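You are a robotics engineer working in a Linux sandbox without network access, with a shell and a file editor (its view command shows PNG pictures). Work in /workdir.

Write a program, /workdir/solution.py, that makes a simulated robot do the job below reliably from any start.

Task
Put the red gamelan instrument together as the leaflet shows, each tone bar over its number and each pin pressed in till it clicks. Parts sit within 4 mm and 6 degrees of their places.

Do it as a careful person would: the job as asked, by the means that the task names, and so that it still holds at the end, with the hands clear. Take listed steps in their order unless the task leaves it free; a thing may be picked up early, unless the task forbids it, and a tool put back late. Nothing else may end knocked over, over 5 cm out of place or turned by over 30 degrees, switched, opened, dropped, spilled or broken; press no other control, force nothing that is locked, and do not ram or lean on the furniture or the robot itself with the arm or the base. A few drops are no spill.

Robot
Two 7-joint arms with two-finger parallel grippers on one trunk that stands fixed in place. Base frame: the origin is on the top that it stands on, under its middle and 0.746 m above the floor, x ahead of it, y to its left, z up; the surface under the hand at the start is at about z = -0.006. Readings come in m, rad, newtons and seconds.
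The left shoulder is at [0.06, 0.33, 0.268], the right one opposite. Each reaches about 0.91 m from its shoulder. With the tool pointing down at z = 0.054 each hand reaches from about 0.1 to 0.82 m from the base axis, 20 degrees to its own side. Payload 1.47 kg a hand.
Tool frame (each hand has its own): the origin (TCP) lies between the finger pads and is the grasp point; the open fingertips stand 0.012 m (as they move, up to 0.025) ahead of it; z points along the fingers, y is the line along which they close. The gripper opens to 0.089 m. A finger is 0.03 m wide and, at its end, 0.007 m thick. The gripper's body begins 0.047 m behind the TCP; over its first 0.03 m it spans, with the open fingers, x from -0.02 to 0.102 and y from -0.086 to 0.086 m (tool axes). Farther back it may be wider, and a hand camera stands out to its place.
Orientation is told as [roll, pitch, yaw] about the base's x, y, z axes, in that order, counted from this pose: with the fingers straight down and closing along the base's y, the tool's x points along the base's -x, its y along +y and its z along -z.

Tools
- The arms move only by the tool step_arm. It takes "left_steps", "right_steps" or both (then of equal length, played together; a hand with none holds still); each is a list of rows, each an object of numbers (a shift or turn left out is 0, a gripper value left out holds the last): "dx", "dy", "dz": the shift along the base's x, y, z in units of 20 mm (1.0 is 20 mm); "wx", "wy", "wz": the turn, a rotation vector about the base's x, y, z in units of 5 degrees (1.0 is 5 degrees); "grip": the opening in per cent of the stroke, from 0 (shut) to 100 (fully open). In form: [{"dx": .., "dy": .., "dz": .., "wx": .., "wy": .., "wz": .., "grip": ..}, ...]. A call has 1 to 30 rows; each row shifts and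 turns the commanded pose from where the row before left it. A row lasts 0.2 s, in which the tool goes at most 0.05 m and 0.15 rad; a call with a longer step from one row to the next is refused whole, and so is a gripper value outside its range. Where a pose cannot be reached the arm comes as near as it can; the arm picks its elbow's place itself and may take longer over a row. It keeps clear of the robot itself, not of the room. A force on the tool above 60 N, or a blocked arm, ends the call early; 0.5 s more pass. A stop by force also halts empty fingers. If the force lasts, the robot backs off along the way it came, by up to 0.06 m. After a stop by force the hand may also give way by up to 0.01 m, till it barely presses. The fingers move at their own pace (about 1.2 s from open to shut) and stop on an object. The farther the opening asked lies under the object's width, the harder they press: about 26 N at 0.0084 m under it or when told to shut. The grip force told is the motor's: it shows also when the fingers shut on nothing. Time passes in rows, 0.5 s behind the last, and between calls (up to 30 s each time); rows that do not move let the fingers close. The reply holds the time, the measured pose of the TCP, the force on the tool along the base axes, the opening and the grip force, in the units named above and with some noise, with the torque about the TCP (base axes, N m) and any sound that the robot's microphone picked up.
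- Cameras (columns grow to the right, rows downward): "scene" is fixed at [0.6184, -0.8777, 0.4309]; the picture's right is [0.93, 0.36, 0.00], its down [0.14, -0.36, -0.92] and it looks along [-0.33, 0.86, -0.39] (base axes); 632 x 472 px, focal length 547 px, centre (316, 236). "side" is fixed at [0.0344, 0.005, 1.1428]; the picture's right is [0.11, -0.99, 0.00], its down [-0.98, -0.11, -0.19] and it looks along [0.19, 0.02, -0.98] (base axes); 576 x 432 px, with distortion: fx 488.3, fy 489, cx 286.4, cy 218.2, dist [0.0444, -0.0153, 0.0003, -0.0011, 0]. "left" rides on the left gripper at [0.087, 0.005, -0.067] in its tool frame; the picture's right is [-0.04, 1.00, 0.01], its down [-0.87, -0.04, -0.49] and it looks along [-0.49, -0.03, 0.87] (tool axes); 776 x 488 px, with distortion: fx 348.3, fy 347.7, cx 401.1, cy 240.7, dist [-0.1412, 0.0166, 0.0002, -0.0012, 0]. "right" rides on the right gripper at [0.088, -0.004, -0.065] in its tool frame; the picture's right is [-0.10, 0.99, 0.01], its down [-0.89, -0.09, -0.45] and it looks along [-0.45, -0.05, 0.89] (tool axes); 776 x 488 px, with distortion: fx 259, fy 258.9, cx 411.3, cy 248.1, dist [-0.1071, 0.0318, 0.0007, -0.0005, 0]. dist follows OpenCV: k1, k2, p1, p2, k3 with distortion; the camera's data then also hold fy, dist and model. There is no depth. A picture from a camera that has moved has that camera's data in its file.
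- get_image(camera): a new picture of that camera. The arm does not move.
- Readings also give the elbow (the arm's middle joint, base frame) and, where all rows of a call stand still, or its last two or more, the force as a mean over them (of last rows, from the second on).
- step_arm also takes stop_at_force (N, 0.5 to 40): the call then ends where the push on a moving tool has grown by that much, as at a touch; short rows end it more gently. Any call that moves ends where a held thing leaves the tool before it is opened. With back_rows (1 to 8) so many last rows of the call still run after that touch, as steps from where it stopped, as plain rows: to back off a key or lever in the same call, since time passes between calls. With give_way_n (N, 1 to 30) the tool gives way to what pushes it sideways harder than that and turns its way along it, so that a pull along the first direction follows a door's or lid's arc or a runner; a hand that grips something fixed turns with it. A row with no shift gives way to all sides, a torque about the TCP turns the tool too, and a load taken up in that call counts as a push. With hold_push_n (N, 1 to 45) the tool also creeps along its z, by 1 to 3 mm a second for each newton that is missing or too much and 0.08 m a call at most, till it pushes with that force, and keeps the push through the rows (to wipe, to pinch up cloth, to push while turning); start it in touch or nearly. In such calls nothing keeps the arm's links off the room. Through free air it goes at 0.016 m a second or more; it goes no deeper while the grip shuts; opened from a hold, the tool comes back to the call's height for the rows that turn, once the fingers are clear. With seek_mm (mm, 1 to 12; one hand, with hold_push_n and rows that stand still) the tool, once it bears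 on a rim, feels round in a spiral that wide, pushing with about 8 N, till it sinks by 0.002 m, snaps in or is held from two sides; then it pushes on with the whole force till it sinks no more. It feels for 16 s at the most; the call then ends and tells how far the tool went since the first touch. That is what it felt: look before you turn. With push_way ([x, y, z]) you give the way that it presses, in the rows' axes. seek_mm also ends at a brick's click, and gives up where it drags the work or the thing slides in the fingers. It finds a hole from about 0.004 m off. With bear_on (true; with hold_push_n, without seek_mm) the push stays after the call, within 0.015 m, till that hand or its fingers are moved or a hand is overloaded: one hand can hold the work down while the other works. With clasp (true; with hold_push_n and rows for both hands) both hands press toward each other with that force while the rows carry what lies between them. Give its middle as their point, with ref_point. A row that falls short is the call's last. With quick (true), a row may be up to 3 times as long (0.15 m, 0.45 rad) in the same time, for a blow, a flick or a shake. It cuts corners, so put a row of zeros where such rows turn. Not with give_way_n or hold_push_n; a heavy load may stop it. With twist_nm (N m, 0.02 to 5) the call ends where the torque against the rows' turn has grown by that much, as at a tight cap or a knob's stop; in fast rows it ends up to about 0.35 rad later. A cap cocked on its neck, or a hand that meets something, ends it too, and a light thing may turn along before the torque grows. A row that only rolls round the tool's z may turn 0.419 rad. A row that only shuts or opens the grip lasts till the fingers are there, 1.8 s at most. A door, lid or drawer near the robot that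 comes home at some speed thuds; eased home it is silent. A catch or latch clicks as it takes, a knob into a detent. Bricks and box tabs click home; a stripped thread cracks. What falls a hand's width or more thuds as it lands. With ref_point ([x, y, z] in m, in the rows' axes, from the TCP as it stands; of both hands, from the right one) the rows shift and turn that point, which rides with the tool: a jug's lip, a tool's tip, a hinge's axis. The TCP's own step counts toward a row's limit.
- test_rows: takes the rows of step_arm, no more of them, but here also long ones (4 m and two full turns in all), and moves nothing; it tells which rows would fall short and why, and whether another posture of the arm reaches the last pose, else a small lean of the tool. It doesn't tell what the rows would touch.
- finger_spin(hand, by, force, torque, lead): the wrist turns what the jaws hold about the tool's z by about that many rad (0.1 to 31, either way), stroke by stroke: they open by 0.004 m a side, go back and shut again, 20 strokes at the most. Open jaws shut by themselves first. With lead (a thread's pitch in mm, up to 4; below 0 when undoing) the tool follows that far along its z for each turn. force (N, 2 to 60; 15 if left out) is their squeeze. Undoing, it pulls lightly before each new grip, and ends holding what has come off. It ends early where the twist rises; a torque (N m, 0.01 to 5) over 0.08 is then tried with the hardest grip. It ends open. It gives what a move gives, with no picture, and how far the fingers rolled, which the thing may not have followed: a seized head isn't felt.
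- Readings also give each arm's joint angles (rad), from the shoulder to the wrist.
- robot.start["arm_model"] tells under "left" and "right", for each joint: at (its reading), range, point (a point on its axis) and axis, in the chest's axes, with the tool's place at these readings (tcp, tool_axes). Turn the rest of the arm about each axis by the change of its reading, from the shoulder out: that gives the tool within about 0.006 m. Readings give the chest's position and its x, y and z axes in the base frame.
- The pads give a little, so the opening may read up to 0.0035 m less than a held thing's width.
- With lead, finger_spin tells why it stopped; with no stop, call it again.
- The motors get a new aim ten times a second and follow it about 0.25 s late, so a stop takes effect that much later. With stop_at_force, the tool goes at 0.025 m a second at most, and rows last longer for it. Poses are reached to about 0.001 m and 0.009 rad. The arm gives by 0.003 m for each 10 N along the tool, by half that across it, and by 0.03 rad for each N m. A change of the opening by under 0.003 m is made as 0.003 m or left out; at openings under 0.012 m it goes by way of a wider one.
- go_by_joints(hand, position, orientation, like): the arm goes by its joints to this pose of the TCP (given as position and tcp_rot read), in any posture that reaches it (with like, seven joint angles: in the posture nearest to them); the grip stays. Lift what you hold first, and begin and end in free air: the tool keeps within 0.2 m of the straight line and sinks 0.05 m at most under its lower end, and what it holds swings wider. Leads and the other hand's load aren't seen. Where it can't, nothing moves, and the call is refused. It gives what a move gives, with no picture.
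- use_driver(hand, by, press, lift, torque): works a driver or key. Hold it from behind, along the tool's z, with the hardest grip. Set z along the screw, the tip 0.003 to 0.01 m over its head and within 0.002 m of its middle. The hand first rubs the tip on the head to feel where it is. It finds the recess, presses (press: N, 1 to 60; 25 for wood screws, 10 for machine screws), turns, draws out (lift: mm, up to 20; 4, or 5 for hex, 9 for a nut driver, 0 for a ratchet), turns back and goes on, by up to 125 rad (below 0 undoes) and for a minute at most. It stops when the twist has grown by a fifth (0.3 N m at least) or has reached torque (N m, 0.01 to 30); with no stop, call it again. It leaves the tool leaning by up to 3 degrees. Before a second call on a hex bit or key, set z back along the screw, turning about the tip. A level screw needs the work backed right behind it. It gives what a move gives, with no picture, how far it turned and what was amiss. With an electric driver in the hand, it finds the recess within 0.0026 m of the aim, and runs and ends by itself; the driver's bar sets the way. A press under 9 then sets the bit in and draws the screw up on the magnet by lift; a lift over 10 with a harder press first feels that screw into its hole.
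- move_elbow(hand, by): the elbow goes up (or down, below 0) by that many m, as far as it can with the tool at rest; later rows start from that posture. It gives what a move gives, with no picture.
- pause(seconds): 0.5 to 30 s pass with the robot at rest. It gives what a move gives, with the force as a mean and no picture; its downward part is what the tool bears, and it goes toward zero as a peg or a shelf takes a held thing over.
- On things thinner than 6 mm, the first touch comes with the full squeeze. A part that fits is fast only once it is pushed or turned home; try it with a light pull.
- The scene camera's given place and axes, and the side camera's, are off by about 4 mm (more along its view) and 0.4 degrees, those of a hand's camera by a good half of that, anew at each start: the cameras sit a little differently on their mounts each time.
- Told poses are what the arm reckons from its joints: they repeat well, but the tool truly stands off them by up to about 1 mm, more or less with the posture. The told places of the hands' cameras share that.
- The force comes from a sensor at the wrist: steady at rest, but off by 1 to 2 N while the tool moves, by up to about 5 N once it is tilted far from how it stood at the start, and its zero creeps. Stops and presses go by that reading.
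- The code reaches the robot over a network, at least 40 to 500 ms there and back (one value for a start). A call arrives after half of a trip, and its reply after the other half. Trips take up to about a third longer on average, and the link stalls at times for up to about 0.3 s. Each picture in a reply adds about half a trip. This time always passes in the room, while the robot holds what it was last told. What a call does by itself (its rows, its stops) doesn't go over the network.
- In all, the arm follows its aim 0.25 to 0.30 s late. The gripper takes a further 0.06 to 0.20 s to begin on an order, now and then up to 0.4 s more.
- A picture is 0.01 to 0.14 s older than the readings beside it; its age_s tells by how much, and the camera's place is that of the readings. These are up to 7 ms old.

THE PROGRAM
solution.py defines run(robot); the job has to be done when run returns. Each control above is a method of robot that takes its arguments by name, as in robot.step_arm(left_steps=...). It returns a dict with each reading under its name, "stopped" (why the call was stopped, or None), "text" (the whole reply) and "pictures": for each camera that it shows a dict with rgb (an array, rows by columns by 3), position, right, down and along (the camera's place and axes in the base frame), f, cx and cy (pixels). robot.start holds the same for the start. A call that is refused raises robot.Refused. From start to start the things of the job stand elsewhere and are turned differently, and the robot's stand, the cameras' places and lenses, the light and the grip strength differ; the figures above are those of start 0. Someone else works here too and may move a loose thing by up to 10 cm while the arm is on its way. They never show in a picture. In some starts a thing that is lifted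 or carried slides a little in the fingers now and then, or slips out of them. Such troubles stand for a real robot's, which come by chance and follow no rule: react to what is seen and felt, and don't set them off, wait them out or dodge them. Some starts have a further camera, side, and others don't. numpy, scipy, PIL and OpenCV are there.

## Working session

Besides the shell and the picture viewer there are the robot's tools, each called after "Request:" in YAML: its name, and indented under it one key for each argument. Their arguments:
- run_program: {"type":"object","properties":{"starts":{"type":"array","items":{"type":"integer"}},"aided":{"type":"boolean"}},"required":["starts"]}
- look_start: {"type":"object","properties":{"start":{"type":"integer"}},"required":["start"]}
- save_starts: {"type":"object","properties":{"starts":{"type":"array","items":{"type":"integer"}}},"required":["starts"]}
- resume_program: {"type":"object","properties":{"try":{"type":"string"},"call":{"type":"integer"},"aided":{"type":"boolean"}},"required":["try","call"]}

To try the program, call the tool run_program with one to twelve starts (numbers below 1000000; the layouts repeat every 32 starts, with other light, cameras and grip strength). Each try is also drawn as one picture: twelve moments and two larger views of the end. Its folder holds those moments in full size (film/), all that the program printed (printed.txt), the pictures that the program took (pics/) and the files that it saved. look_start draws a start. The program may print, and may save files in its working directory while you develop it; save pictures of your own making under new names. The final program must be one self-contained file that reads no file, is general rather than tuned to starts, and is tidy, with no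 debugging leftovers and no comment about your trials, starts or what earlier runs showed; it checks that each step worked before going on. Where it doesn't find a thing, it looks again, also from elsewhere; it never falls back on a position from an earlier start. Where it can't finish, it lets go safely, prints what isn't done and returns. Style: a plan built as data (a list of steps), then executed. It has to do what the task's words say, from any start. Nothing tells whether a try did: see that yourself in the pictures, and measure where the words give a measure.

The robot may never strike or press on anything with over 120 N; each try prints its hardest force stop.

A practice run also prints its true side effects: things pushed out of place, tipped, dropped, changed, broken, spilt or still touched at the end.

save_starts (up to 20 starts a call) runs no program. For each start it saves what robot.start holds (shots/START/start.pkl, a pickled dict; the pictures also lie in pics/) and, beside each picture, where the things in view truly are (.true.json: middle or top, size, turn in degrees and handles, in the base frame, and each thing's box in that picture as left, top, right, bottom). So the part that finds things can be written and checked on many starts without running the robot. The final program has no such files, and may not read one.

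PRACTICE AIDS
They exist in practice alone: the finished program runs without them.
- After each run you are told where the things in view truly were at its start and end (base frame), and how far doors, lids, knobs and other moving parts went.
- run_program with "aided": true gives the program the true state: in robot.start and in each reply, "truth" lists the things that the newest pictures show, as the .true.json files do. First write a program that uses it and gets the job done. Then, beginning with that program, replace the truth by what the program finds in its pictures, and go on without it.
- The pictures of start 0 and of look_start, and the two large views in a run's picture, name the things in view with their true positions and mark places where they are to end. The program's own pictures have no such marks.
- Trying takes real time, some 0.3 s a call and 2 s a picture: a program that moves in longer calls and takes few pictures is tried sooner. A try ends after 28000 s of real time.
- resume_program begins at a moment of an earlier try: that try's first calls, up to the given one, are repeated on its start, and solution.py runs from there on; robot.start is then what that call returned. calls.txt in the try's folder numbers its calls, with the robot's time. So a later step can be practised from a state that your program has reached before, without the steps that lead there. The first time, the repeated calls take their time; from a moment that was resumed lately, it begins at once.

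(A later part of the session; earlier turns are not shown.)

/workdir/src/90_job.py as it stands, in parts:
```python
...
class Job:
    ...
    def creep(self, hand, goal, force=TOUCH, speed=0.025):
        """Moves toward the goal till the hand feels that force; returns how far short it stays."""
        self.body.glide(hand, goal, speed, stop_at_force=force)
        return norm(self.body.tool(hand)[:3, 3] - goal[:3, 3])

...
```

Request:
run_program:
  starts: [96,106,99,78,79,81,82,83]

```text
start 96: the program ran to its end; ended at 2069 s after 891 calls; force stops 0; side effects: none; picture: runs/027_start96/film.png
truly, at the start (base frame, m): saron trough middle [0.297, 0.015, 0.035], turned -89.0 degrees; tone bar middle [0.277, -0.403, 0.019], turned 180.0 degrees; tone bar middle [0.152, 0.414, 0.017], turned 179.0 degrees; tone bar middle [0.334, -0.412, 0.019], turned 1.0 degrees; tone bar middle [0.304, 0.417, 0.017], turned 0.0 degrees; tone bar middle [0.233, 0.411, 0.017], turned -12.0 degrees; tone bar middle [0.375, 0.445, 0.017], turned -3.0 degrees; tone bar middle [0.21, -0.392, 0.019], turned 176.0 degrees; end scroll middle [0.513, 0.307, 0.015], turned -96.0 degrees; end scroll middle [0.474, -0.193, 0.051], turned 112.0 degrees; wooden mallet middle [0.437, -0.363, 0.024], turned -108.0 degrees; bar pin middle [0.569, 0.343, 0.002], turned 12.0 degrees; bar pin middle [0.168, 0.026, 0.002], turned -55.0 degrees; bar pin middle [0.498, 0.432, 0.002], turned 137.0 degrees; bar pin middle [0.501, -0.057, 0.002], turned -115.0 degrees; bar pin middle [0.416, 0.054, 0.002], turned -5.0 degrees
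truly, at the end (base frame, m): saron trough middle [0.297, 0.015, 0.035], turned -89.0 degrees; tone bar middle [0.32, 0.199, 0.061], turned -89.0 degrees; tone bar middle [0.322, 0.139, 0.061], turned -89.0 degrees; tone bar middle [0.323, 0.077, 0.061], turned -89.0 degrees; tone bar middle [0.324, 0.014, 0.061], turned -89.0 degrees; tone bar middle [0.326, -0.047, 0.061], turned -89.0 degrees; tone bar middle [0.326, -0.107, 0.061], turned -89.0 degrees; tone bar middle [0.328, -0.17, 0.061], turned -89.0 degrees; end scroll middle [0.328, -0.234, 0.08], turned -89.0 degrees; end scroll middle [0.319, 0.265, 0.08], turned 91.0 degrees; wooden mallet middle [0.208, 0.021, 0.031], turned -89.0 degrees; bar pin middle [0.292, -0.17, 0.057], turned 168.0 degrees; bar pin middle [0.278, 0.015, 0.058], turned 84.0 degrees; bar pin middle [0.268, 0.137, 0.057], turned -88.0 degrees; bar pin middle [0.273, 0.076, 0.057], turned -94.0 degrees; bar pin middle [0.287, -0.108, 0.057], turned -179.0 degrees
Trying to lay tone bar 2 over its number: the tone bar 2 has turned in the fingers
Trying to press in the pin of tone bar 5: the pin slipped
Trying to press in the pin of tone bar 6: the pin slipped
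Trying to press in the pin of tone bar 7: the pin slipped
The instrument is complete.
real 2739 cpu 304 sim 2069 calls 891 MB 391

start 106: the program ran to its end; ended at 1378 s after 702 calls; force stops 0; side effects: none; picture: runs/027_start106/film.png
truly, at the start (base frame, m): saron trough middle [0.313, 0.007, 0.039], turned -83.0 degrees; tone bar middle [0.332, 0.391, 0.022], turned -158.0 degrees; tone bar middle [0.19, 0.363, 0.022], turned -176.0 degrees; tone bar middle [0.379, -0.369, 0.021], turned -176.0 degrees; tone bar middle [0.317, -0.375, 0.021], turned -168.0 degrees; tone bar middle [0.268, 0.378, 0.022], turned 16.0 degrees; tone bar middle [0.254, -0.397, 0.021], turned 11.0 degrees; tone bar middle [0.414, 0.421, 0.022], turned 24.0 degrees; end scroll middle [0.558, 0.318, 0.019], turned 174.0 degrees; end scroll middle [0.501, -0.199, 0.054], turned 101.0 degrees; wooden mallet middle [0.461, -0.471, 0.011], turned 3.0 degrees; bar pin middle [0.512, -0.032, 0.021], turned 172.0 degrees; bar pin middle [0.116, 0.003, 0.006], turned -88.0 degrees; bar pin middle [0.539, -0.06, 0.006], turned 80.0 degrees; bar pin middle [0.557, -0.105, 0.006], turned -165.0 degrees; bar pin middle [0.549, 0.063, 0.006], turned 154.0 degrees
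truly, at the end (base frame, m): saron trough middle [0.313, 0.007, 0.039], turned -83.0 degrees; tone bar middle [0.318, 0.191, 0.064], turned -84.0 degrees; tone bar middle [0.325, 0.131, 0.064], turned -83.0 degrees; tone bar middle [0.332, 0.071, 0.064], turned -83.0 degrees; tone bar middle [0.339, 0.01, 0.064], turned -83.0 degrees; tone bar middle [0.347, -0.05, 0.064], turned -83.0 degrees; tone bar middle [0.354, -0.11, 0.064], turned -83.0 degrees; tone bar middle [0.36, -0.171, 0.064], turned -83.0 degrees; end scroll middle [0.368, -0.235, 0.083], turned -83.0 degrees; end scroll middle [0.31, 0.255, 0.083], turned 97.0 degrees; wooden mallet middle [0.225, 0.004, 0.034], turned -83.0 degrees; bar pin middle [0.305, -0.055, 0.061], turned 63.0 degrees; bar pin middle [0.326, -0.175, 0.061], turned 103.0 degrees; bar pin middle [0.272, 0.125, 0.061], turned -79.0 degrees; bar pin middle [0.283, 0.065, 0.061], turned 99.0 degrees; bar pin middle [0.294, 0.005, 0.061], turned 105.0 degrees
Trying to lay the mallet in its cradles: the mallet is not seen in its place
The instrument is complete.
real 2024 cpu 236 sim 1378 calls 702 MB 349

start 99: the program ran to its end; ended at 1596 s after 786 calls; force stops 0; side effects: none; picture: runs/027_start99/film.png
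truly, at the start (base frame, m): saron trough middle [0.28, 0.21, 0.033], turned -79.0 degrees; tone bar middle [0.282, -0.202, 0.017], turned 169.0 degrees; tone bar middle [0.217, 0.563, 0.016], turned 19.0 degrees; tone bar middle [0.351, -0.227, 0.017], turned 172.0 degrees; tone bar middle [0.222, -0.189, 0.017], turned 162.0 degrees; tone bar middle [0.356, 0.59, 0.016], turned -168.0 degrees; tone bar middle [0.44, 0.621, 0.016], turned 12.0 degrees; tone bar middle [0.283, 0.574, 0.016], turned -155.0 degrees; end scroll middle [0.442, 0.43, 0.048], turned -101.0 degrees; end scroll middle [0.625, -0.094, 0.014], turned -33.0 degrees; wooden mallet middle [0.447, -0.213, 0.022], turned -90.0 degrees; bar pin middle [0.518, 0.199, 0.001], turned -30.0 degrees; bar pin middle [0.511, 0.441, 0.001], turned 86.0 degrees; bar pin middle [0.641, 0.497, 0.001], turned -13.0 degrees; bar pin middle [0.429, 0.294, 0.001], turned 78.0 degrees; bar pin middle [0.542, -0.055, 0.001], turned 98.0 degrees
truly, at the end (base frame, m): saron trough middle [0.28, 0.21, 0.033], turned -79.0 degrees; tone bar middle [0.273, 0.388, 0.057], turned -79.0 degrees; tone bar middle [0.283, 0.33, 0.057], turned -79.0 degrees; tone bar middle [0.295, 0.272, 0.057], turned -80.0 degrees; tone bar middle [0.306, 0.215, 0.057], turned -79.0 degrees; tone bar middle [0.316, 0.157, 0.057], turned -79.0 degrees; tone bar middle [0.326, 0.099, 0.057], turned -79.0 degrees; tone bar middle [0.337, 0.041, 0.057], turned -79.0 degrees; end scroll middle [0.349, -0.018, 0.075], turned -79.0 degrees; end scroll middle [0.261, 0.448, 0.075], turned 101.0 degrees; wooden mallet middle [0.196, 0.203, 0.029], turned -79.0 degrees; bar pin middle [0.29, 0.093, 0.054], turned 112.0 degrees; bar pin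 middle [0.262, 0.207, 0.054], turned -76.0 degrees; bar pin middle [0.233, 0.32, 0.054], turned -167.0 degrees; bar pin middle [0.304, 0.036, 0.054], turned -71.0 degrees; bar pin middle [0.219, 0.377, 0.054], turned -4.0 degrees
Trying to lay tone bar 5 over its number: the tone bar 5 slipped
Trying to press in the pin of tone bar 7: the pin is no longer where it was
The instrument is complete.
real 2270 cpu 257 sim 1596 calls 786 MB 341

start 78: the program ran to its end; ended at 1475 s after 686 calls; force stops 0; side effects: none; picture: runs/027_start78/film.png
truly, at the start (base frame, m): saron trough middle [0.335, -0.172, 0.034], turned -85.0 degrees; tone bar middle [0.235, 0.165, 0.022], turned -10.0 degrees; tone bar middle [0.383, -0.608, 0.02], turned -14.0 degrees; tone bar middle [0.316, 0.143, 0.022], turned -15.0 degrees; tone bar middle [0.085, 0.174, 0.022], turned -22.0 degrees; tone bar middle [0.441, -0.64, 0.02], turned 174.0 degrees; tone bar middle [0.301, -0.607, 0.02], turned 6.0 degrees; tone bar middle [0.174, 0.163, 0.022], turned -6.0 degrees; end scroll middle [0.46, 0.002, 0.048], turned -84.0 degrees; end scroll middle [0.671, -0.515, 0.016], turned 167.0 degrees; wooden mallet middle [0.561, -0.558, 0.024], turned -113.0 degrees; bar pin middle [0.185, -0.08, 0.004], turned 106.0 degrees; bar pin middle [0.504, 0.092, 0.004], turned -86.0 degrees; bar pin middle [0.554, -0.139, 0.004], turned 149.0 degrees; bar pin middle [0.537, -0.081, 0.004], turned -85.0 degrees; bar pin middle [0.566, -0.206, 0.004], turned 66.0 degrees
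truly, at the end (base frame, m): saron trough middle [0.335, -0.172, 0.034], turned -85.0 degrees; tone bar middle [0.344, -0.008, 0.056], turned -85.0 degrees; tone bar middle [0.349, -0.061, 0.056], turned -85.0 degrees; tone bar middle [0.354, -0.117, 0.056], turned -85.0 degrees; tone bar middle [0.359, -0.171, 0.056], turned -85.0 degrees; tone bar middle [0.364, -0.225, 0.056], turned -85.0 degrees; tone bar middle [0.368, -0.279, 0.056], turned -85.0 degrees; tone bar middle [0.374, -0.332, 0.056], turned -84.0 degrees; end scroll middle [0.337, 0.05, 0.073], turned 95.0 degrees; end scroll middle [0.379, -0.39, 0.073], turned -85.0 degrees; wooden mallet middle [0.256, -0.172, 0.03], turned -85.0 degrees; bar pin middle [0.334, -0.281, 0.053], turned 105.0 degrees; bar pin middle [0.309, -0.12, 0.054], turned -97.0 degrees; bar pin middle [0.3, -0.066, 0.053], turned -80.0 degrees; bar pin middle [0.326, -0.228, 0.053], turned 94.0 degrees; bar pin middle [0.342, -0.335, 0.054], turned 79.0 degrees
The instrument is complete.
real 2116 cpu 236 sim 1475 calls 686 MB 338

start 79: the program ran to its end; ended at 1638 s after 693 calls; force stops 0; side effects: none; picture: runs/027_start79/film.png
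truly, at the start (base frame, m): saron trough middle [0.288, 0.119, 0.034], turned -89.0 degrees; tone bar middle [0.305, 0.517, 0.019], turned 154.0 degrees; tone bar middle [0.424, -0.205, 0.02], turned -167.0 degrees; tone bar middle [0.384, 0.51, 0.019], turned -19.0 degrees; tone bar middle [0.358, -0.206, 0.02], turned -167.0 degrees; tone bar middle [0.159, 0.552, 0.019], turned 158.0 degrees; tone bar middle [0.23, 0.555, 0.019], turned 149.0 degrees; tone bar middle [0.308, -0.239, 0.02], turned -165.0 degrees; end scroll middle [0.496, 0.361, 0.013], turned -87.0 degrees; end scroll middle [0.612, -0.178, 0.015], turned 57.0 degrees; wooden mallet middle [0.509, -0.189, 0.024], turned -85.0 degrees; bar pin middle [0.444, 0.588, 0.003], turned -178.0 degrees; bar pin middle [0.514, 0.233, 0.003], turned -47.0 degrees; bar pin middle [0.463, 0.492, 0.003], turned 33.0 degrees; bar pin middle [0.541, 0.03, 0.003], turned -69.0 degrees; bar pin middle [0.356, 0.408, 0.003], turned -161.0 degrees
truly, at the end (base frame, m): saron trough middle [0.288, 0.119, 0.034], turned -89.0 degrees; tone bar middle [0.311, 0.288, 0.057], turned -89.0 degrees; tone bar middle [0.31, 0.232, 0.057], turned -90.0 degrees; tone bar middle [0.312, 0.175, 0.057], turned -90.0 degrees; tone bar middle [0.312, 0.118, 0.057], turned -90.0 degrees; tone bar middle [0.313, 0.063, 0.057], turned -90.0 degrees; tone bar middle [0.313, 0.006, 0.057], turned -90.0 degrees; tone bar middle [0.313, -0.049, 0.057], turned -89.0 degrees; end scroll middle [0.314, -0.109, 0.074], turned -90.0 degrees; end scroll middle [0.31, 0.349, 0.074], turned 91.0 degrees; wooden mallet middle [0.206, 0.123, 0.03], turned -89.0 degrees; bar pin middle [0.262, 0.232, 0.054], turned -96.0 degrees; bar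 pin middle [0.274, 0.063, 0.054], turned -90.0 degrees; bar pin middle [0.266, 0.175, 0.054], turned 88.0 degrees; bar pin middle [0.258, 0.288, 0.054], turned 90.0 degrees; bar pin middle [0.27, 0.119, 0.054], turned -90.0 degrees
The instrument is complete.
real 2359 cpu 248 sim 1637 calls 693 MB 348

start 81: the program ran to its end; ended at 1420 s after 742 calls; force stops 0; side effects: none; picture: runs/027_start81/film.png
truly, at the start (base frame, m): saron trough middle [0.316, -0.177, 0.029], turned -84.0 degrees; tone bar middle [0.225, 0.182, 0.014], turned -156.0 degrees; tone bar middle [0.36, 0.248, 0.014], turned -156.0 degrees; tone bar middle [0.343, -0.579, 0.015], turned 161.0 degrees; tone bar middle [0.282, 0.216, 0.014], turned 34.0 degrees; tone bar middle [0.422, 0.286, 0.014], turned 9.0 degrees; tone bar middle [0.412, -0.594, 0.015], turned -14.0 degrees; tone bar middle [0.265, -0.549, 0.015], turned 5.0 degrees; end scroll middle [0.573, 0.13, 0.01], turned 165.0 degrees; end scroll middle [0.172, -0.286, 0.01], turned -168.0 degrees; wooden mallet middle [0.499, -0.506, 0.019], turned -79.0 degrees; bar pin middle [0.534, -0.114, -0.002], turned 91.0 degrees; bar pin middle [0.475, -0.09, 0.021], turned -84.0 degrees; bar pin middle [0.437, -0.116, -0.002], turned 151.0 degrees; bar pin middle [0.534, -0.149, -0.002], turned 144.0 degrees; bar pin middle [0.421, -0.44, -0.002], turned 17.0 degrees
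truly, at the end (base frame, m): saron trough middle [0.316, -0.177, 0.029], turned -84.0 degrees; tone bar middle [0.325, -0.004, 0.053], turned -85.0 degrees; tone bar middle [0.33, -0.061, 0.053], turned -84.0 degrees; tone bar middle [0.336, -0.117, 0.053], turned -85.0 degrees; tone bar middle [0.342, -0.175, 0.053], turned -84.0 degrees; tone bar middle [0.346, -0.232, 0.053], turned -85.0 degrees; tone bar middle [0.353, -0.289, 0.053], turned -84.0 degrees; tone bar middle [0.358, -0.346, 0.053], turned -85.0 degrees; end scroll middle [0.363, -0.407, 0.071], turned -85.0 degrees; end scroll middle [0.317, 0.065, 0.08], turned 96.0 degrees; wooden mallet middle [0.233, -0.179, 0.025], turned -84.0 degrees; bar pin middle [0.271, -0.008, 0.05], turned 90.0 degrees; bar pin middle [0.307, -0.236, 0.05], turned -94.0 degrees; bar pin middle [0.324, -0.35, 0.05], turned 170.0 degrees; bar pin middle [0.28, -0.065, 0.05], turned 110.0 degrees; bar pin middle [0.316, -0.293, 0.051], turned 109.0 degrees
Trying to lay the mallet in its cradles: the mallet is not seen in its place
The instrument is complete.
real 2075 cpu 246 sim 1420 calls 742 MB 341

start 82: the program ran to its end; ended at 1569 s after 776 calls; force stops 0; side effects: none; picture: runs/027_start82/film.png
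truly, at the start (base frame, m): saron trough middle [0.252, 0.122, 0.037], turned -86.0 degrees; tone bar middle [0.3, -0.229, 0.022], turned 168.0 degrees; tone bar middle [0.168, 0.517, 0.022], turned -165.0 degrees; tone bar middle [0.034, 0.473, 0.022], turned 14.0 degrees; tone bar middle [0.234, 0.527, 0.022], turned -154.0 degrees; tone bar middle [0.362, -0.255, 0.022], turned -10.0 degrees; tone bar middle [0.105, 0.491, 0.022], turned -166.0 degrees; tone bar middle [0.231, -0.235, 0.022], turned 162.0 degrees; end scroll middle [0.354, 0.523, 0.018], turned -168.0 degrees; end scroll middle [0.573, -0.226, 0.018], turned -148.0 degrees; wooden mallet middle [0.489, -0.207, 0.027], turned -85.0 degrees; bar pin middle [0.394, 0.02, 0.005], turned -22.0 degrees; bar pin middle [0.383, 0.213, 0.005], turned 90.0 degrees; bar pin middle [0.102, 0.128, 0.005], turned -73.0 degrees; bar pin middle [0.441, 0.446, 0.005], turned -145.0 degrees; bar pin middle [0.483, 0.065, 0.005], turned 77.0 degrees
truly, at the end (base frame, m): saron trough middle [0.252, 0.122, 0.037], turned -86.0 degrees; tone bar middle [0.265, 0.299, 0.061], turned -85.0 degrees; tone bar middle [0.268, 0.241, 0.061], turned -85.0 degrees; tone bar middle [0.272, 0.183, 0.061], turned -86.0 degrees; tone bar middle [0.278, 0.123, 0.061], turned -86.0 degrees; tone bar middle [0.282, 0.065, 0.061], turned -86.0 degrees; tone bar middle [0.287, 0.006, 0.061], turned -86.0 degrees; tone bar middle [0.291, -0.053, 0.061], turned -86.0 degrees; end scroll middle [0.26, 0.362, 0.08], turned 94.0 degrees; end scroll middle [0.295, -0.114, 0.08], turned -86.0 degrees; wooden mallet middle [0.167, 0.124, 0.033], turned -86.0 degrees; bar pin middle [0.257, -0.055, 0.058], turned -91.0 degrees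; bar pin middle [0.249, 0.004, 0.059], turned -22.0 degrees; bar pin middle [0.241, 0.062, 0.058], turned -88.0 degrees; bar pin middle [0.218, 0.237, 0.059], turned 106.0 degrees; bar pin middle [0.21, 0.295, 0.058], turned -100.0 degrees
Trying to fit the left scroll: the scroll cannot be fitted as it is held
The instrument is complete.
real 2193 cpu 255 sim 1569 calls 776 MB 336

start 83: the program ran to its end; ended at 2233 s after 1177 calls; force stops 0; side effects: none; picture: runs/027_start83/film.png
truly, at the start (base frame, m): saron trough middle [0.241, -0.234, 0.027], turned -92.0 degrees; tone bar middle [0.057, -0.588, 0.014], turned -36.0 degrees; tone bar middle [0.155, 0.213, 0.015], turned 171.0 degrees; tone bar middle [0.204, -0.628, 0.014], turned 172.0 degrees; tone bar middle [0.219, 0.179, 0.015], turned -16.0 degrees; tone bar middle [0.129, -0.621, 0.014], turned -16.0 degrees; tone bar middle [0.308, 0.155, 0.015], turned 172.0 degrees; tone bar middle [-0.017, -0.58, 0.014], turned 141.0 degrees; end scroll middle [0.533, 0.05, 0.009], turned -24.0 degrees; end scroll middle [0.396, -0.436, 0.041], turned 110.0 degrees; wooden mallet middle [0.465, -0.629, 0.003], turned -85.0 degrees; bar pin middle [0.371, -0.125, -0.002], turned -3.0 degrees; bar pin middle [0.444, 0.193, -0.002], turned 39.0 degrees; bar pin middle [0.448, -0.185, -0.002], turned 87.0 degrees; bar pin middle [0.078, -0.184, -0.002], turned -158.0 degrees; bar pin middle [0.316, -0.509, -0.002], turned -33.0 degrees
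truly, at the end (base frame, m): saron trough middle [0.241, -0.234, 0.027], turned -92.0 degrees; tone bar middle [0.269, -0.072, 0.05], turned -92.0 degrees; tone bar middle [0.268, -0.128, 0.05], turned -92.0 degrees; tone bar middle [0.266, -0.181, 0.05], turned -92.0 degrees; tone bar middle [0.266, -0.234, 0.05], turned -92.0 degrees; tone bar middle [0.263, -0.289, 0.05], turned -92.0 degrees; tone bar middle [0.261, -0.342, 0.05], turned -92.0 degrees; tone bar middle [0.26, -0.396, 0.05], turned -92.0 degrees; end scroll middle [0.533, 0.05, 0.009], turned -24.0 degrees; end scroll middle [0.396, -0.436, 0.041], turned 110.0 degrees; wooden mallet middle [0.465, -0.629, 0.003], turned -85.0 degrees; bar pin middle [0.049, -0.052, -0.002], turned 70.0 degrees; bar pin middle [0.219, -0.071, 0.047], turned -91.0 degrees; bar pin middle [0.225, -0.288, 0.046], turned -60.0 degrees; bar pin middle [0.221, -0.125, 0.047], turned 164.0 degrees; bar pin middle [0.222, -0.179, 0.047], turned -93.0 degrees
Trying to press in the pin of tone bar 1: the fingers did not get hold of the pin
Trying to press in the pin of tone bar 2: the fingers did not get hold of the pin
Trying to press in the pin of tone bar 2: the pin slipped
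Trying to press in the pin of tone bar 5: the pin did not click home
Trying to press in the pin of tone bar 5: the pin did not click home
Trying to press in the pin of tone bar 5: the pin does not go in
Trying to press in the pin of tone bar 5: the pin did not click home
Trying to press in the pin of tone bar 5: the pin did not click home
Trying to press in the pin of tone bar 5: the pin did not click home
Trying to press in the pin of tone bar 5: the pin does not go in
Trying to press in the pin of tone bar 5: the pin slipped
Trying to press in the pin of tone bar 5: the pin did not click home
Trying to press in the pin of tone bar 5: the pin did not click home
Trying to press in the pin of tone bar 5: the pin did not click home
Trying to press in the pin of tone bar 5: the pin does not go in
Not done: press in the pin of tone bar 5; press in the pin of tone bar 6; press in the pin of tone bar 7; fit the left scroll; fit the right scroll; lay the mallet in its cradles
real 3300 cpu 312 sim 2233 calls 1177 MB 344
```

```bash
cd /workdir && n=$(grep -n 'fit the left scroll' runs/027_start81/log.txt | head -1 | cut -d: -f1); sed -n "$n,\$p" runs/027_start81/log.txt | cut -c1-170 | sed 's/stop_at_f/f/' | head -130
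```

```text
[572 1100s] >> carry_out e104 fit the left scroll
[573 1103s]    . r go  p [ 159.8 -190.5  181.2] F [ 0.4 -0.3 -0.5] w 0.0
[574 1105s]    . r go  p [  10.8 -229.7  174.6] F [0.2 0.2 0.3] w 0.0
[576 1107s]    . r st [79.4 28.2 20.7] p [  90.2 -202.   195.6] F [ 0.   0.5 -0.4] w 0.0
[578 1110s]    . r st [142.1  36.5  48.4] p [ 232.2 -165.3  244.9] F [ 0.4 -0.1 -0.1] w 0.0
[579 1110s] take_stock e105 scroll 0.07 -> <scroll [ 172.1 -285.7   11.1] 0.54> (8.4s)
[579 1110s] choose e106 <scroll [ 172.1 -285.7   11.1] 0.54> -> Way(2.3 right use 1 c 0.3 w 17 o 29) (0.9s)
[579 1110s] >> pick_up e107 <scroll [ 172.1 -285.7   11.1] 0.54> Way(2.3 right use 1 c 0.3 w 17 o 29)
[580 1124s]    . r go  p [ 201.7 -360.5  173.9] F [ 0.2 -0.3 -0.4] w 0.0
[581 1125s]    . r st [0 0 0] p [ 201.7 -360.5  173.9] F [ 0.2 -0.2 -0.4] w 28.8
[582 1130s]    . r st [   0.3   -0.1 -108.1] f=6.0 p [ 202.2 -360.4   66.4] F [ 0.2  0.  -0.1] w 28.8
[584 1134s]    . r st [ -6.   24.2 -43.9] f=4.0 p [ 195.9 -336.1   22.7] F [ 0.2  0.  -0.3] w 28.8
[585 1135s]    . r st [0 0 0] p [ 195.9 -336.1   22.8] F [0.2 0.2 0.1] w 18.0
[586 1137s]    . r st [ 0.  0. 30.] f=40 p [ 196.4 -336.4   52.5] F [ 0.   0.1 -1.4] w 18.0
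[587 1139s]    . r st [  0.    0.  121.8] p [ 195.7 -336.2  174.5] F [ 0.  -0.2 -0.9] w 18.0
[587 1139s] >> hand_over e108 right
[588 1141s]    . r go  p [ 303.  -132.   176.5] F [ 0.1  0.  -0.9] w 18.0
[589 1143s]    . l st [0 0 0] p [272.6 387.1 559.8] F [ 0.5 -0.7 -0.5] w 51.9
[590 1146s]    . l go  p [288.6   8.4 219.1] F [ 0.6 -0.9 -0.3] w 51.9
[591 1147s]    . l st [ -0.6 -18.8  -6.9] p [287.  -10.7 211.8] F [ 0.7 -0.9 -0.3] w 51.9
[592 1149s]    . l st [  1.2 -27.8  -9.9] f=4.0 p [288.8 -38.1 201.6] F [ 0.5 -1.1 -0.6] w 51.9
[593 1150s]    . l st [0 0 0] p [289.2 -38.1 201.8] F [ 0.5 -0.8  0.2] w 39.6
[594 1152s]    . r st [0 0 0] p [ 303.  -132.4  176.5] F [ 0.1  0.  -0.3] w 27.9
[595 1154s]    . r st [  9.9 -38.   30.9] f=20 p [ 313.2 -170.8  207.5] F [ 0.   0.  -0.3] w 27.9
[595 1154s] >> insert e109 left fit the left scroll
[596 1155s]    . l st [ 0.   0.  12.3] p [289.1 -38.1 214.2] F [ 0.6 -0.9 -1.3] w 39.6
[597 1158s]    . r go  p [ 215.  -486.   560.4] F [-0.1 -0.1 -0.5] w 27.9
[598 1160s]    . l go  p [297.7 -70.2 348.4] F [ 0.4 -0.9 -1.3] w 39.6
[599 1162s]    . l go  p [319.   55.  230.1] F [ 0.4 -0.7 -1.1] w 39.6
[600 1166s]    . l st [ -0.5   0.5 -76.8] f=6.0 p [319.2  54.8 153.1] F [ 0.5 -0.6 -1.1] w 39.6
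[601 1166s] trough_drift   -> [ 0.1 -0.1  0.   0.   0.  -0. ] (0.0s)
[602 1168s]    . l st [ -0.7   0.7 -12.8] f=4.0 p [318.8  55.9 140.5] F [ 0.5 -0.6 -1. ] w 39.6
[603 1170s]    . l st [ -0.3  -0.4 -13.2] f=4.0 p [317.6  55.5 127.4] F [ 0.4 -0.5 -1. ] w 39.6
[604 1172s]    . l st [  0.   0. -19.] f=10 p [317.9  55.8 114.2] F [-0.3 -0.1  0.6] w 39.6 TOUCH
[605 1173s]    . l st [0 0 0] p [317.9  55.8 114.2] F [ 0.6 -0.7 -0.2] w 49.5
[606 1176s]    . l st [-0.2  0.1 35. ] f=20 p [317.6  55.7 149.4] F [ 0.6 -0.5 -0.3] w 49.5
[607 1176s]    . l st [ 0.   0.  24.9] p [317.1  55.4 174.6] F [ 0.6 -0.7 -0.3] w 49.5
[608 1180s]    . l go  p [466.8  93.8 223. ] F [ 0.5 -1.2 -0.4] w 49.5
[610 1182s]    . l st [-88.   -6.7   8.6] p [378.7  88.1 231.2] F [ 0.7 -1.  -0.6] w 49.5
[612 1184s]    . l st [-120.9  -11.    42.9] p [257.5  76.9 273.9] F [ 0.4 -0.5 -0.4] w 49.5
[613 1184s] trough_drift  0 -> [-0.2 -0.  -0.   0.   0.  -0. ] (0.0s)
[613 1184s] follow_trough   -> [-0.  0.  0.  0.  0.  0.] (0.0s)
[613 1184s] trough_drift   -> [-0.2 -0.  -0.   0.   0.  -0. ] (0.0s)
[613 1184s] seen_near   -> [-0.8 -0.1 -0.2 -0.   0.1  0. ] (0.3s)
[613 1184s] sits e110 fit the left scroll -> True (0.3s)
[613 1184s] >> carry_out e111 fit the right scroll
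[614 1188s]    . l go  p [251.  439.8 560.5] F [ 0.4 -0.7 -0.3] w 49.5
[615 1191s]    . r go  p [ 454.5 -354.9  553. ] F [ 0.5  0.  -0.2] w 27.9
[616 1193s]    . r go  p [370.5 127.2 179.2] F [ 0.2  0.2 -0.3] w 27.9
[618 1196s]    . r st [143.8 -27.9   9.2] p [514.1  99.7 188.2] F [ 0.3  0.1 -0.3] w 27.9
[620 1199s]    . r st [ 88.9 -40.2  22.9] p [602.6  60.9 212. ] F [ 0.4  0.1 -0.3] w 27.9
[621 1199s] take_stock e112 scroll 0.07 -> <scroll [573.9 128.3  11.1] 0.67> (4.1s)
[621 1199s] choose e113 <scroll [573.9 128.3  11.1] 0.67> -> Way(8.1 left use 2 c 0.0 w 44 o 56) (1.3s)
[621 1199s] >> pick_up e114 <scroll [573.9 128.3  11.1] 0.67> Way(8.1 left use 2 c 0.0 w 44 o 56)
[622 1206s]    . r go  p [ 539.3 -381.   404.5] F [-0.1  0.2  0.2] w 27.9
[623 1208s]    . r go  p [ 214.3 -485.5  560. ] F [0.1 0.  0. ] w 27.9
[624 1211s]    . l go  p [575.2 152.7 174.2] F [ 0.5 -0.5 -0.2] w 49.5
[625 1213s]    . l st [0 0 0] p [575.1 152.6 174.9] F [ 0.5 -0.7 -0.3] w 55.5
[626 1217s]    . l st [ -0.1  -0.5 -98.2] f=6.0 p [575.1 151.6  76. ] F [ 0.5 -0.6 -0.1] w 55.5
[628 1220s]    . l st [ -0.1   0.5 -49.3] f=4.0 p [574.7 151.9  27.3] F [ 0.5 -0.7 -0.1] w 55.5
[629 1222s]    . l st [0 0 0] p [574.8 151.9  27.3] F [ 0.3 -0.4  0.6] w 49.5
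[630 1224s]    . l st [ 0.  0. 30.] f=40 p [574.6 152.   57.4] F [ 0.5 -0.7 -0.9] w 49.5
[631 1226s]    . l st [  0.    0.  120.2] p [574.6 152.1 177.8] F [ 0.6 -0.7 -1. ] w 49.5
[631 1226s] >> set_down e115 left
[632 1230s]    . l go  p [540.1 124.9 177.3] F [ 0.5 -0.6 -1. ] w 49.5
[633 1236s]    . l st [  -0.1    0.1 -140. ] f=6.0 p [540.2 125.   37.3] F [ 0.5 -0.6 -0.9] w 49.5
[634 1239s]    . l st [ -0.2   0.  -50. ] f=3 p [540.5 125.2  27.5] F [ 0.7 -0.8 -0.1] w 49.5 TOUCH
[635 1240s]    . l st [0 0 0] p [540.4 125.2  27.4] F [ 0.5 -0.7 -0.1] w 59.7
[636 1242s]    . l st [ 0.  0. 30.] f=20 p [540.3 125.2  57.3] F [ 0.5 -0.6 -0.3] w 59.7
[637 1244s]    . l st [  0.   0. 117.] p [539.9 125.6 174.9] F [ 0.5 -0.7 -0.5] w 59.7
[638 1246s]    . l go  p [570.1  80.  216.6] F [ 0.5 -0.6 -0.3] w 59.7
[640 1248s]    . l st [-19.6 103.7 -37.1] p [550.7 183.3 180.1] F [ 0.7 -0.6 -0.4] w 59.7
[642 1250s]    . l st [-39.1  99.2 -17.2] p [511.5 283.  162.3] F [ 0.6 -0.8 -0.3] w 59.7
[643 1250s] take_stock e116 scroll 0.07 -> <scroll [560.6 133.4  11.1] 0.76> (3.4s)
[643 1250s] choose e117 <scroll [560.6 133.4  11.1] 0.76> -> Way(0.9 left use 1 c 0.0 w 17 o 29) (0.6s)
[643 1250s] >> pick_up e118 <scroll [560.6 133.4  11.1] 0.76> Way(0.9 left use 1 c 0.0 w 17 o 29)
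[644 1256s]    . l st [ 0.  0. 12.] p [511.4 282.9 174.5] F [ 0.6 -0.7 -0.4] w 59.7
[645 1258s]    . l go  p [601.7 337.6 308.8] F [ 0.7 -0.7 -0.6] w 59.7
[646 1260s]    . l go  p [600.7 155.6 174.4] F [ 0.5 -0.7 -0.4] w 59.7
[647 1262s]    . l st [0 0 0] p [600.5 155.8 174.3] F [ 0.5 -0.6 -0.3] w 29.7
[648 1267s]    . l st [  -0.2    0.3 -100. ] f=6.0 p [599.9 155.8  73.4] F [ 0.6 -0.7 -0.2] w 29.7
[650 1270s]    . l st [  0.4   0.3 -49.1] f=4.0 p [600.5 155.9  24.4] F [ 0.6 -0.8 -0.1] w 29.7
[651 1271s]    . l st [0 0 0] p [600.2 156.6  25. ] F [ 0.3 -0.4 -0.2] w 18.0
[652 1273s]    . l st [ 0.  0. 30.] f=40 p [600.5 156.5  54.2] F [ 0.5 -0.6 -1.2] w 18.0
[653 1275s]    . l st [  0.    0.  121.1] p [600.1 156.6 175.7] F [ 0.4 -0.5 -1.4] w 18.0
[653 1275s] >> hand_over e119 left
[654 1278s]    . l go  p [383.  -76.4 172.1] F [ 0.5 -0.7 -1.2] w 18.0
[655 1279s]    . r st [0 0 0] p [ 215.3 -485.8  559.7] F [ 0.3 -0.2 -0.5] w 51.9
[656 1281s]    . r go  p [ 383.9 -183.9  258. ] F [ 0.3 -0.2 -0.1] w 51.9
[657 1282s]    . r st [  2.   13.9 -13.9] p [ 386.2 -170.   243.9] F [ 0.2 -0.1 -0.3] w 51.9
[658 1284s]    . r st [  1.6  21.2 -21. ] f=4.0 p [ 388.3 -148.8  222.7] F [ 0.  -0.2 -0.3] w 51.9
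[659 1286s]    . r st [0 0 0] p [ 388.1 -149.4  223. ] F [-0.1 -0.9 -0.2] w 39.6
[660 1287s]    . l st [0 0 0] p [383.3 -76.2 172.4] F [ 0.6 -0.8 -0.6] w 27.9
[661 1289s]    . l st [ 6.5 35.  35.1] f=20 p [390.2 -41.3 207.4] F [ 0.6 -1.  -0.4] w 27.9
[661 1289s] >> insert e120 right fit the right scroll
[662 1292s]    . l go  p [272.3 387.4 559.9] F [ 0.7 -0.7 -0.2] w 27.9
[663 1294s]    . r go  p [ 484.3 -282.8  381. ] F [ 0.3  0.3 -1.3] w 39.6
[664 1296s]    . r go  p [ 362.3 -406.4  230.2] F [ 0.2 -0.1 -1.2] w 39.6
[665 1300s]    . r st [  0.7  -0.  -76.8] f=6.0 p [ 362.4 -406.4  153.5] F [ 0.4 -0.1 -1.1] w 39.6
[666 1300s] trough_drift   -> [0.2 0.3 0.  0.  0.  0. ] (0.0s)
[667 1302s]    . r st [  0.6  -0.  -13.1] f=4.0 p [ 362.8 -406.6  139.7] F [ 0.   0.1 -1.3] w 39.6
[668 1304s]    . r st [  0.2   0.2 -12.3] f=4.0 p [ 363.3 -406.6  128.1] F [ 1.2  0.3 -1. ] w 39.6
[669 1307s]    . r st [  0.    0.  -19.6] f=10 p [ 363.5 -406.9  114.1] F [0.  0.  0.3] w 39.6 TOUCH
[670 1308s]    . r st [0 0 0] p [ 363.5 -406.9  114. ] F [ 0.3  0.2 -0.3] w 50.1
[671 1310s]    . r st [ 0.2 -0.3 35. ] f=20 p [ 362.6 -407.   149.3] F [ 0.5  0.2 -0.7] w 50.1
[672 1311s]    . r st [ 0.  0. 25.] p [ 362.8 -406.5  174.1] F [ 0.4 -0.2 -0.3] w 50.1
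[673 1313s]    . r go  p [ 255.8 -451.5  308.5] F [ 0.9 -0.3  0.1] w 50.1
[675 1315s]    . r st [106.3   6.7 -32.4] p [ 363.6 -443.6  275.8] F [ 0.3 -0.1 -0.9] w 50.1
[677 1317s]    . r st [138.7   9.5 -42.3] p [ 500.9 -433.9  233.4] F [ 0.5  0.2 -0.7] w 50.1
[678 1317s] trough_drift  0 -> [-3.4  0.2 -0.   0.   0.   0. ] (0.0s)
[678 1317s] follow_trough   -> [-3.4  0.2 -0.   0.   0.   0. ] (0.0s)
[678 1317s] trough_drift   -> [-0.7 -0.2 -0.   0.   0.   0.1] (0.0s)
[678 1317s] seen_near   -> [-3.4 -0.   0.1  0.   0.5  0.1] (0.2s)
[678 1317s] sits e121 fit the right scroll -> True (0.2s)
[678 1317s] >> carry_out e122 lay the mallet in its cradles
[679 1320s]    . r go  p [ 595.3 -481.7  189.3] F [ 0.4  0.2 -0.5] w 50.1
[681 1321s]    . r st [-43.6 -13.9  13.7] p [ 551.5 -495.5  203. ] F [ 0.3 -0.1 -0.3] w 50.1
[683 1324s]    . r st [-102.1  -17.4   38.1] p [ 450.9 -513.3  240.5] F [ 0.2  0.3 -0.4] w 50.1
[684 1324s] take_stock e123 mallet 0.07 -> <mallet [ 498.8 -505.2   20.5] 0.76> (0.7s)
[684 1324s] choose e124 <mallet [ 498.8 -505.2   20.5] 0.76> -> Way(4.9 right use 0 c 0.0 w 13 o 25) (0.3s)
[684 1324s] >> pick_up e125 <mallet [ 498.8 -505.2   20.5] 0.76> Way(4.9 right use 0 c 0.0 w 13 o 25)
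[685 1328s]    . r go  p [ 514.  -515.9  174.8] F [ 0.3 -0.1 -0.6] w 50.1
[686 1330s]    . r st [0 0 0] p [ 514.1 -515.9  175. ] F [ 0.4  0.  -0.4] w 24.9
[687 1334s]    . r st [ -1.   -0.3 -87.4] f=6.0 p [ 512.2 -516.    86.7] F [ 0.3 -0.1 -0.5] w 24.9
[689 1337s]    . r st [ -7.6  -1.9 -48.4] f=4.0 p [ 503.2 -518.    37.9] F [ 0.2  0.1 -0.5] w 24.9
[690 1338s]    . r st [0 0 0] p [ 503.2 -518.    38. ] F [ 0.1  0.1 -0.1] w 13.5
[691 1340s]    . r st [ 0.  0. 30.] f=40 p [ 503.6 -518.1   68.2] F [ 0.4  0.  -1. ] w 13.5
[692 1341s]    . r st [  0.    0.  107.8] p [ 503.3 -518.1  175.6] F [ 0.4 -0.1 -0.9] w 13.5
[692 1341s] >> insert e126 right lay the mallet in its cradles
[693 1344s]    . r go  p [ 234.3 -187.4  178.7] F [ 0.1  0.1 -0.8] w 13.5
```

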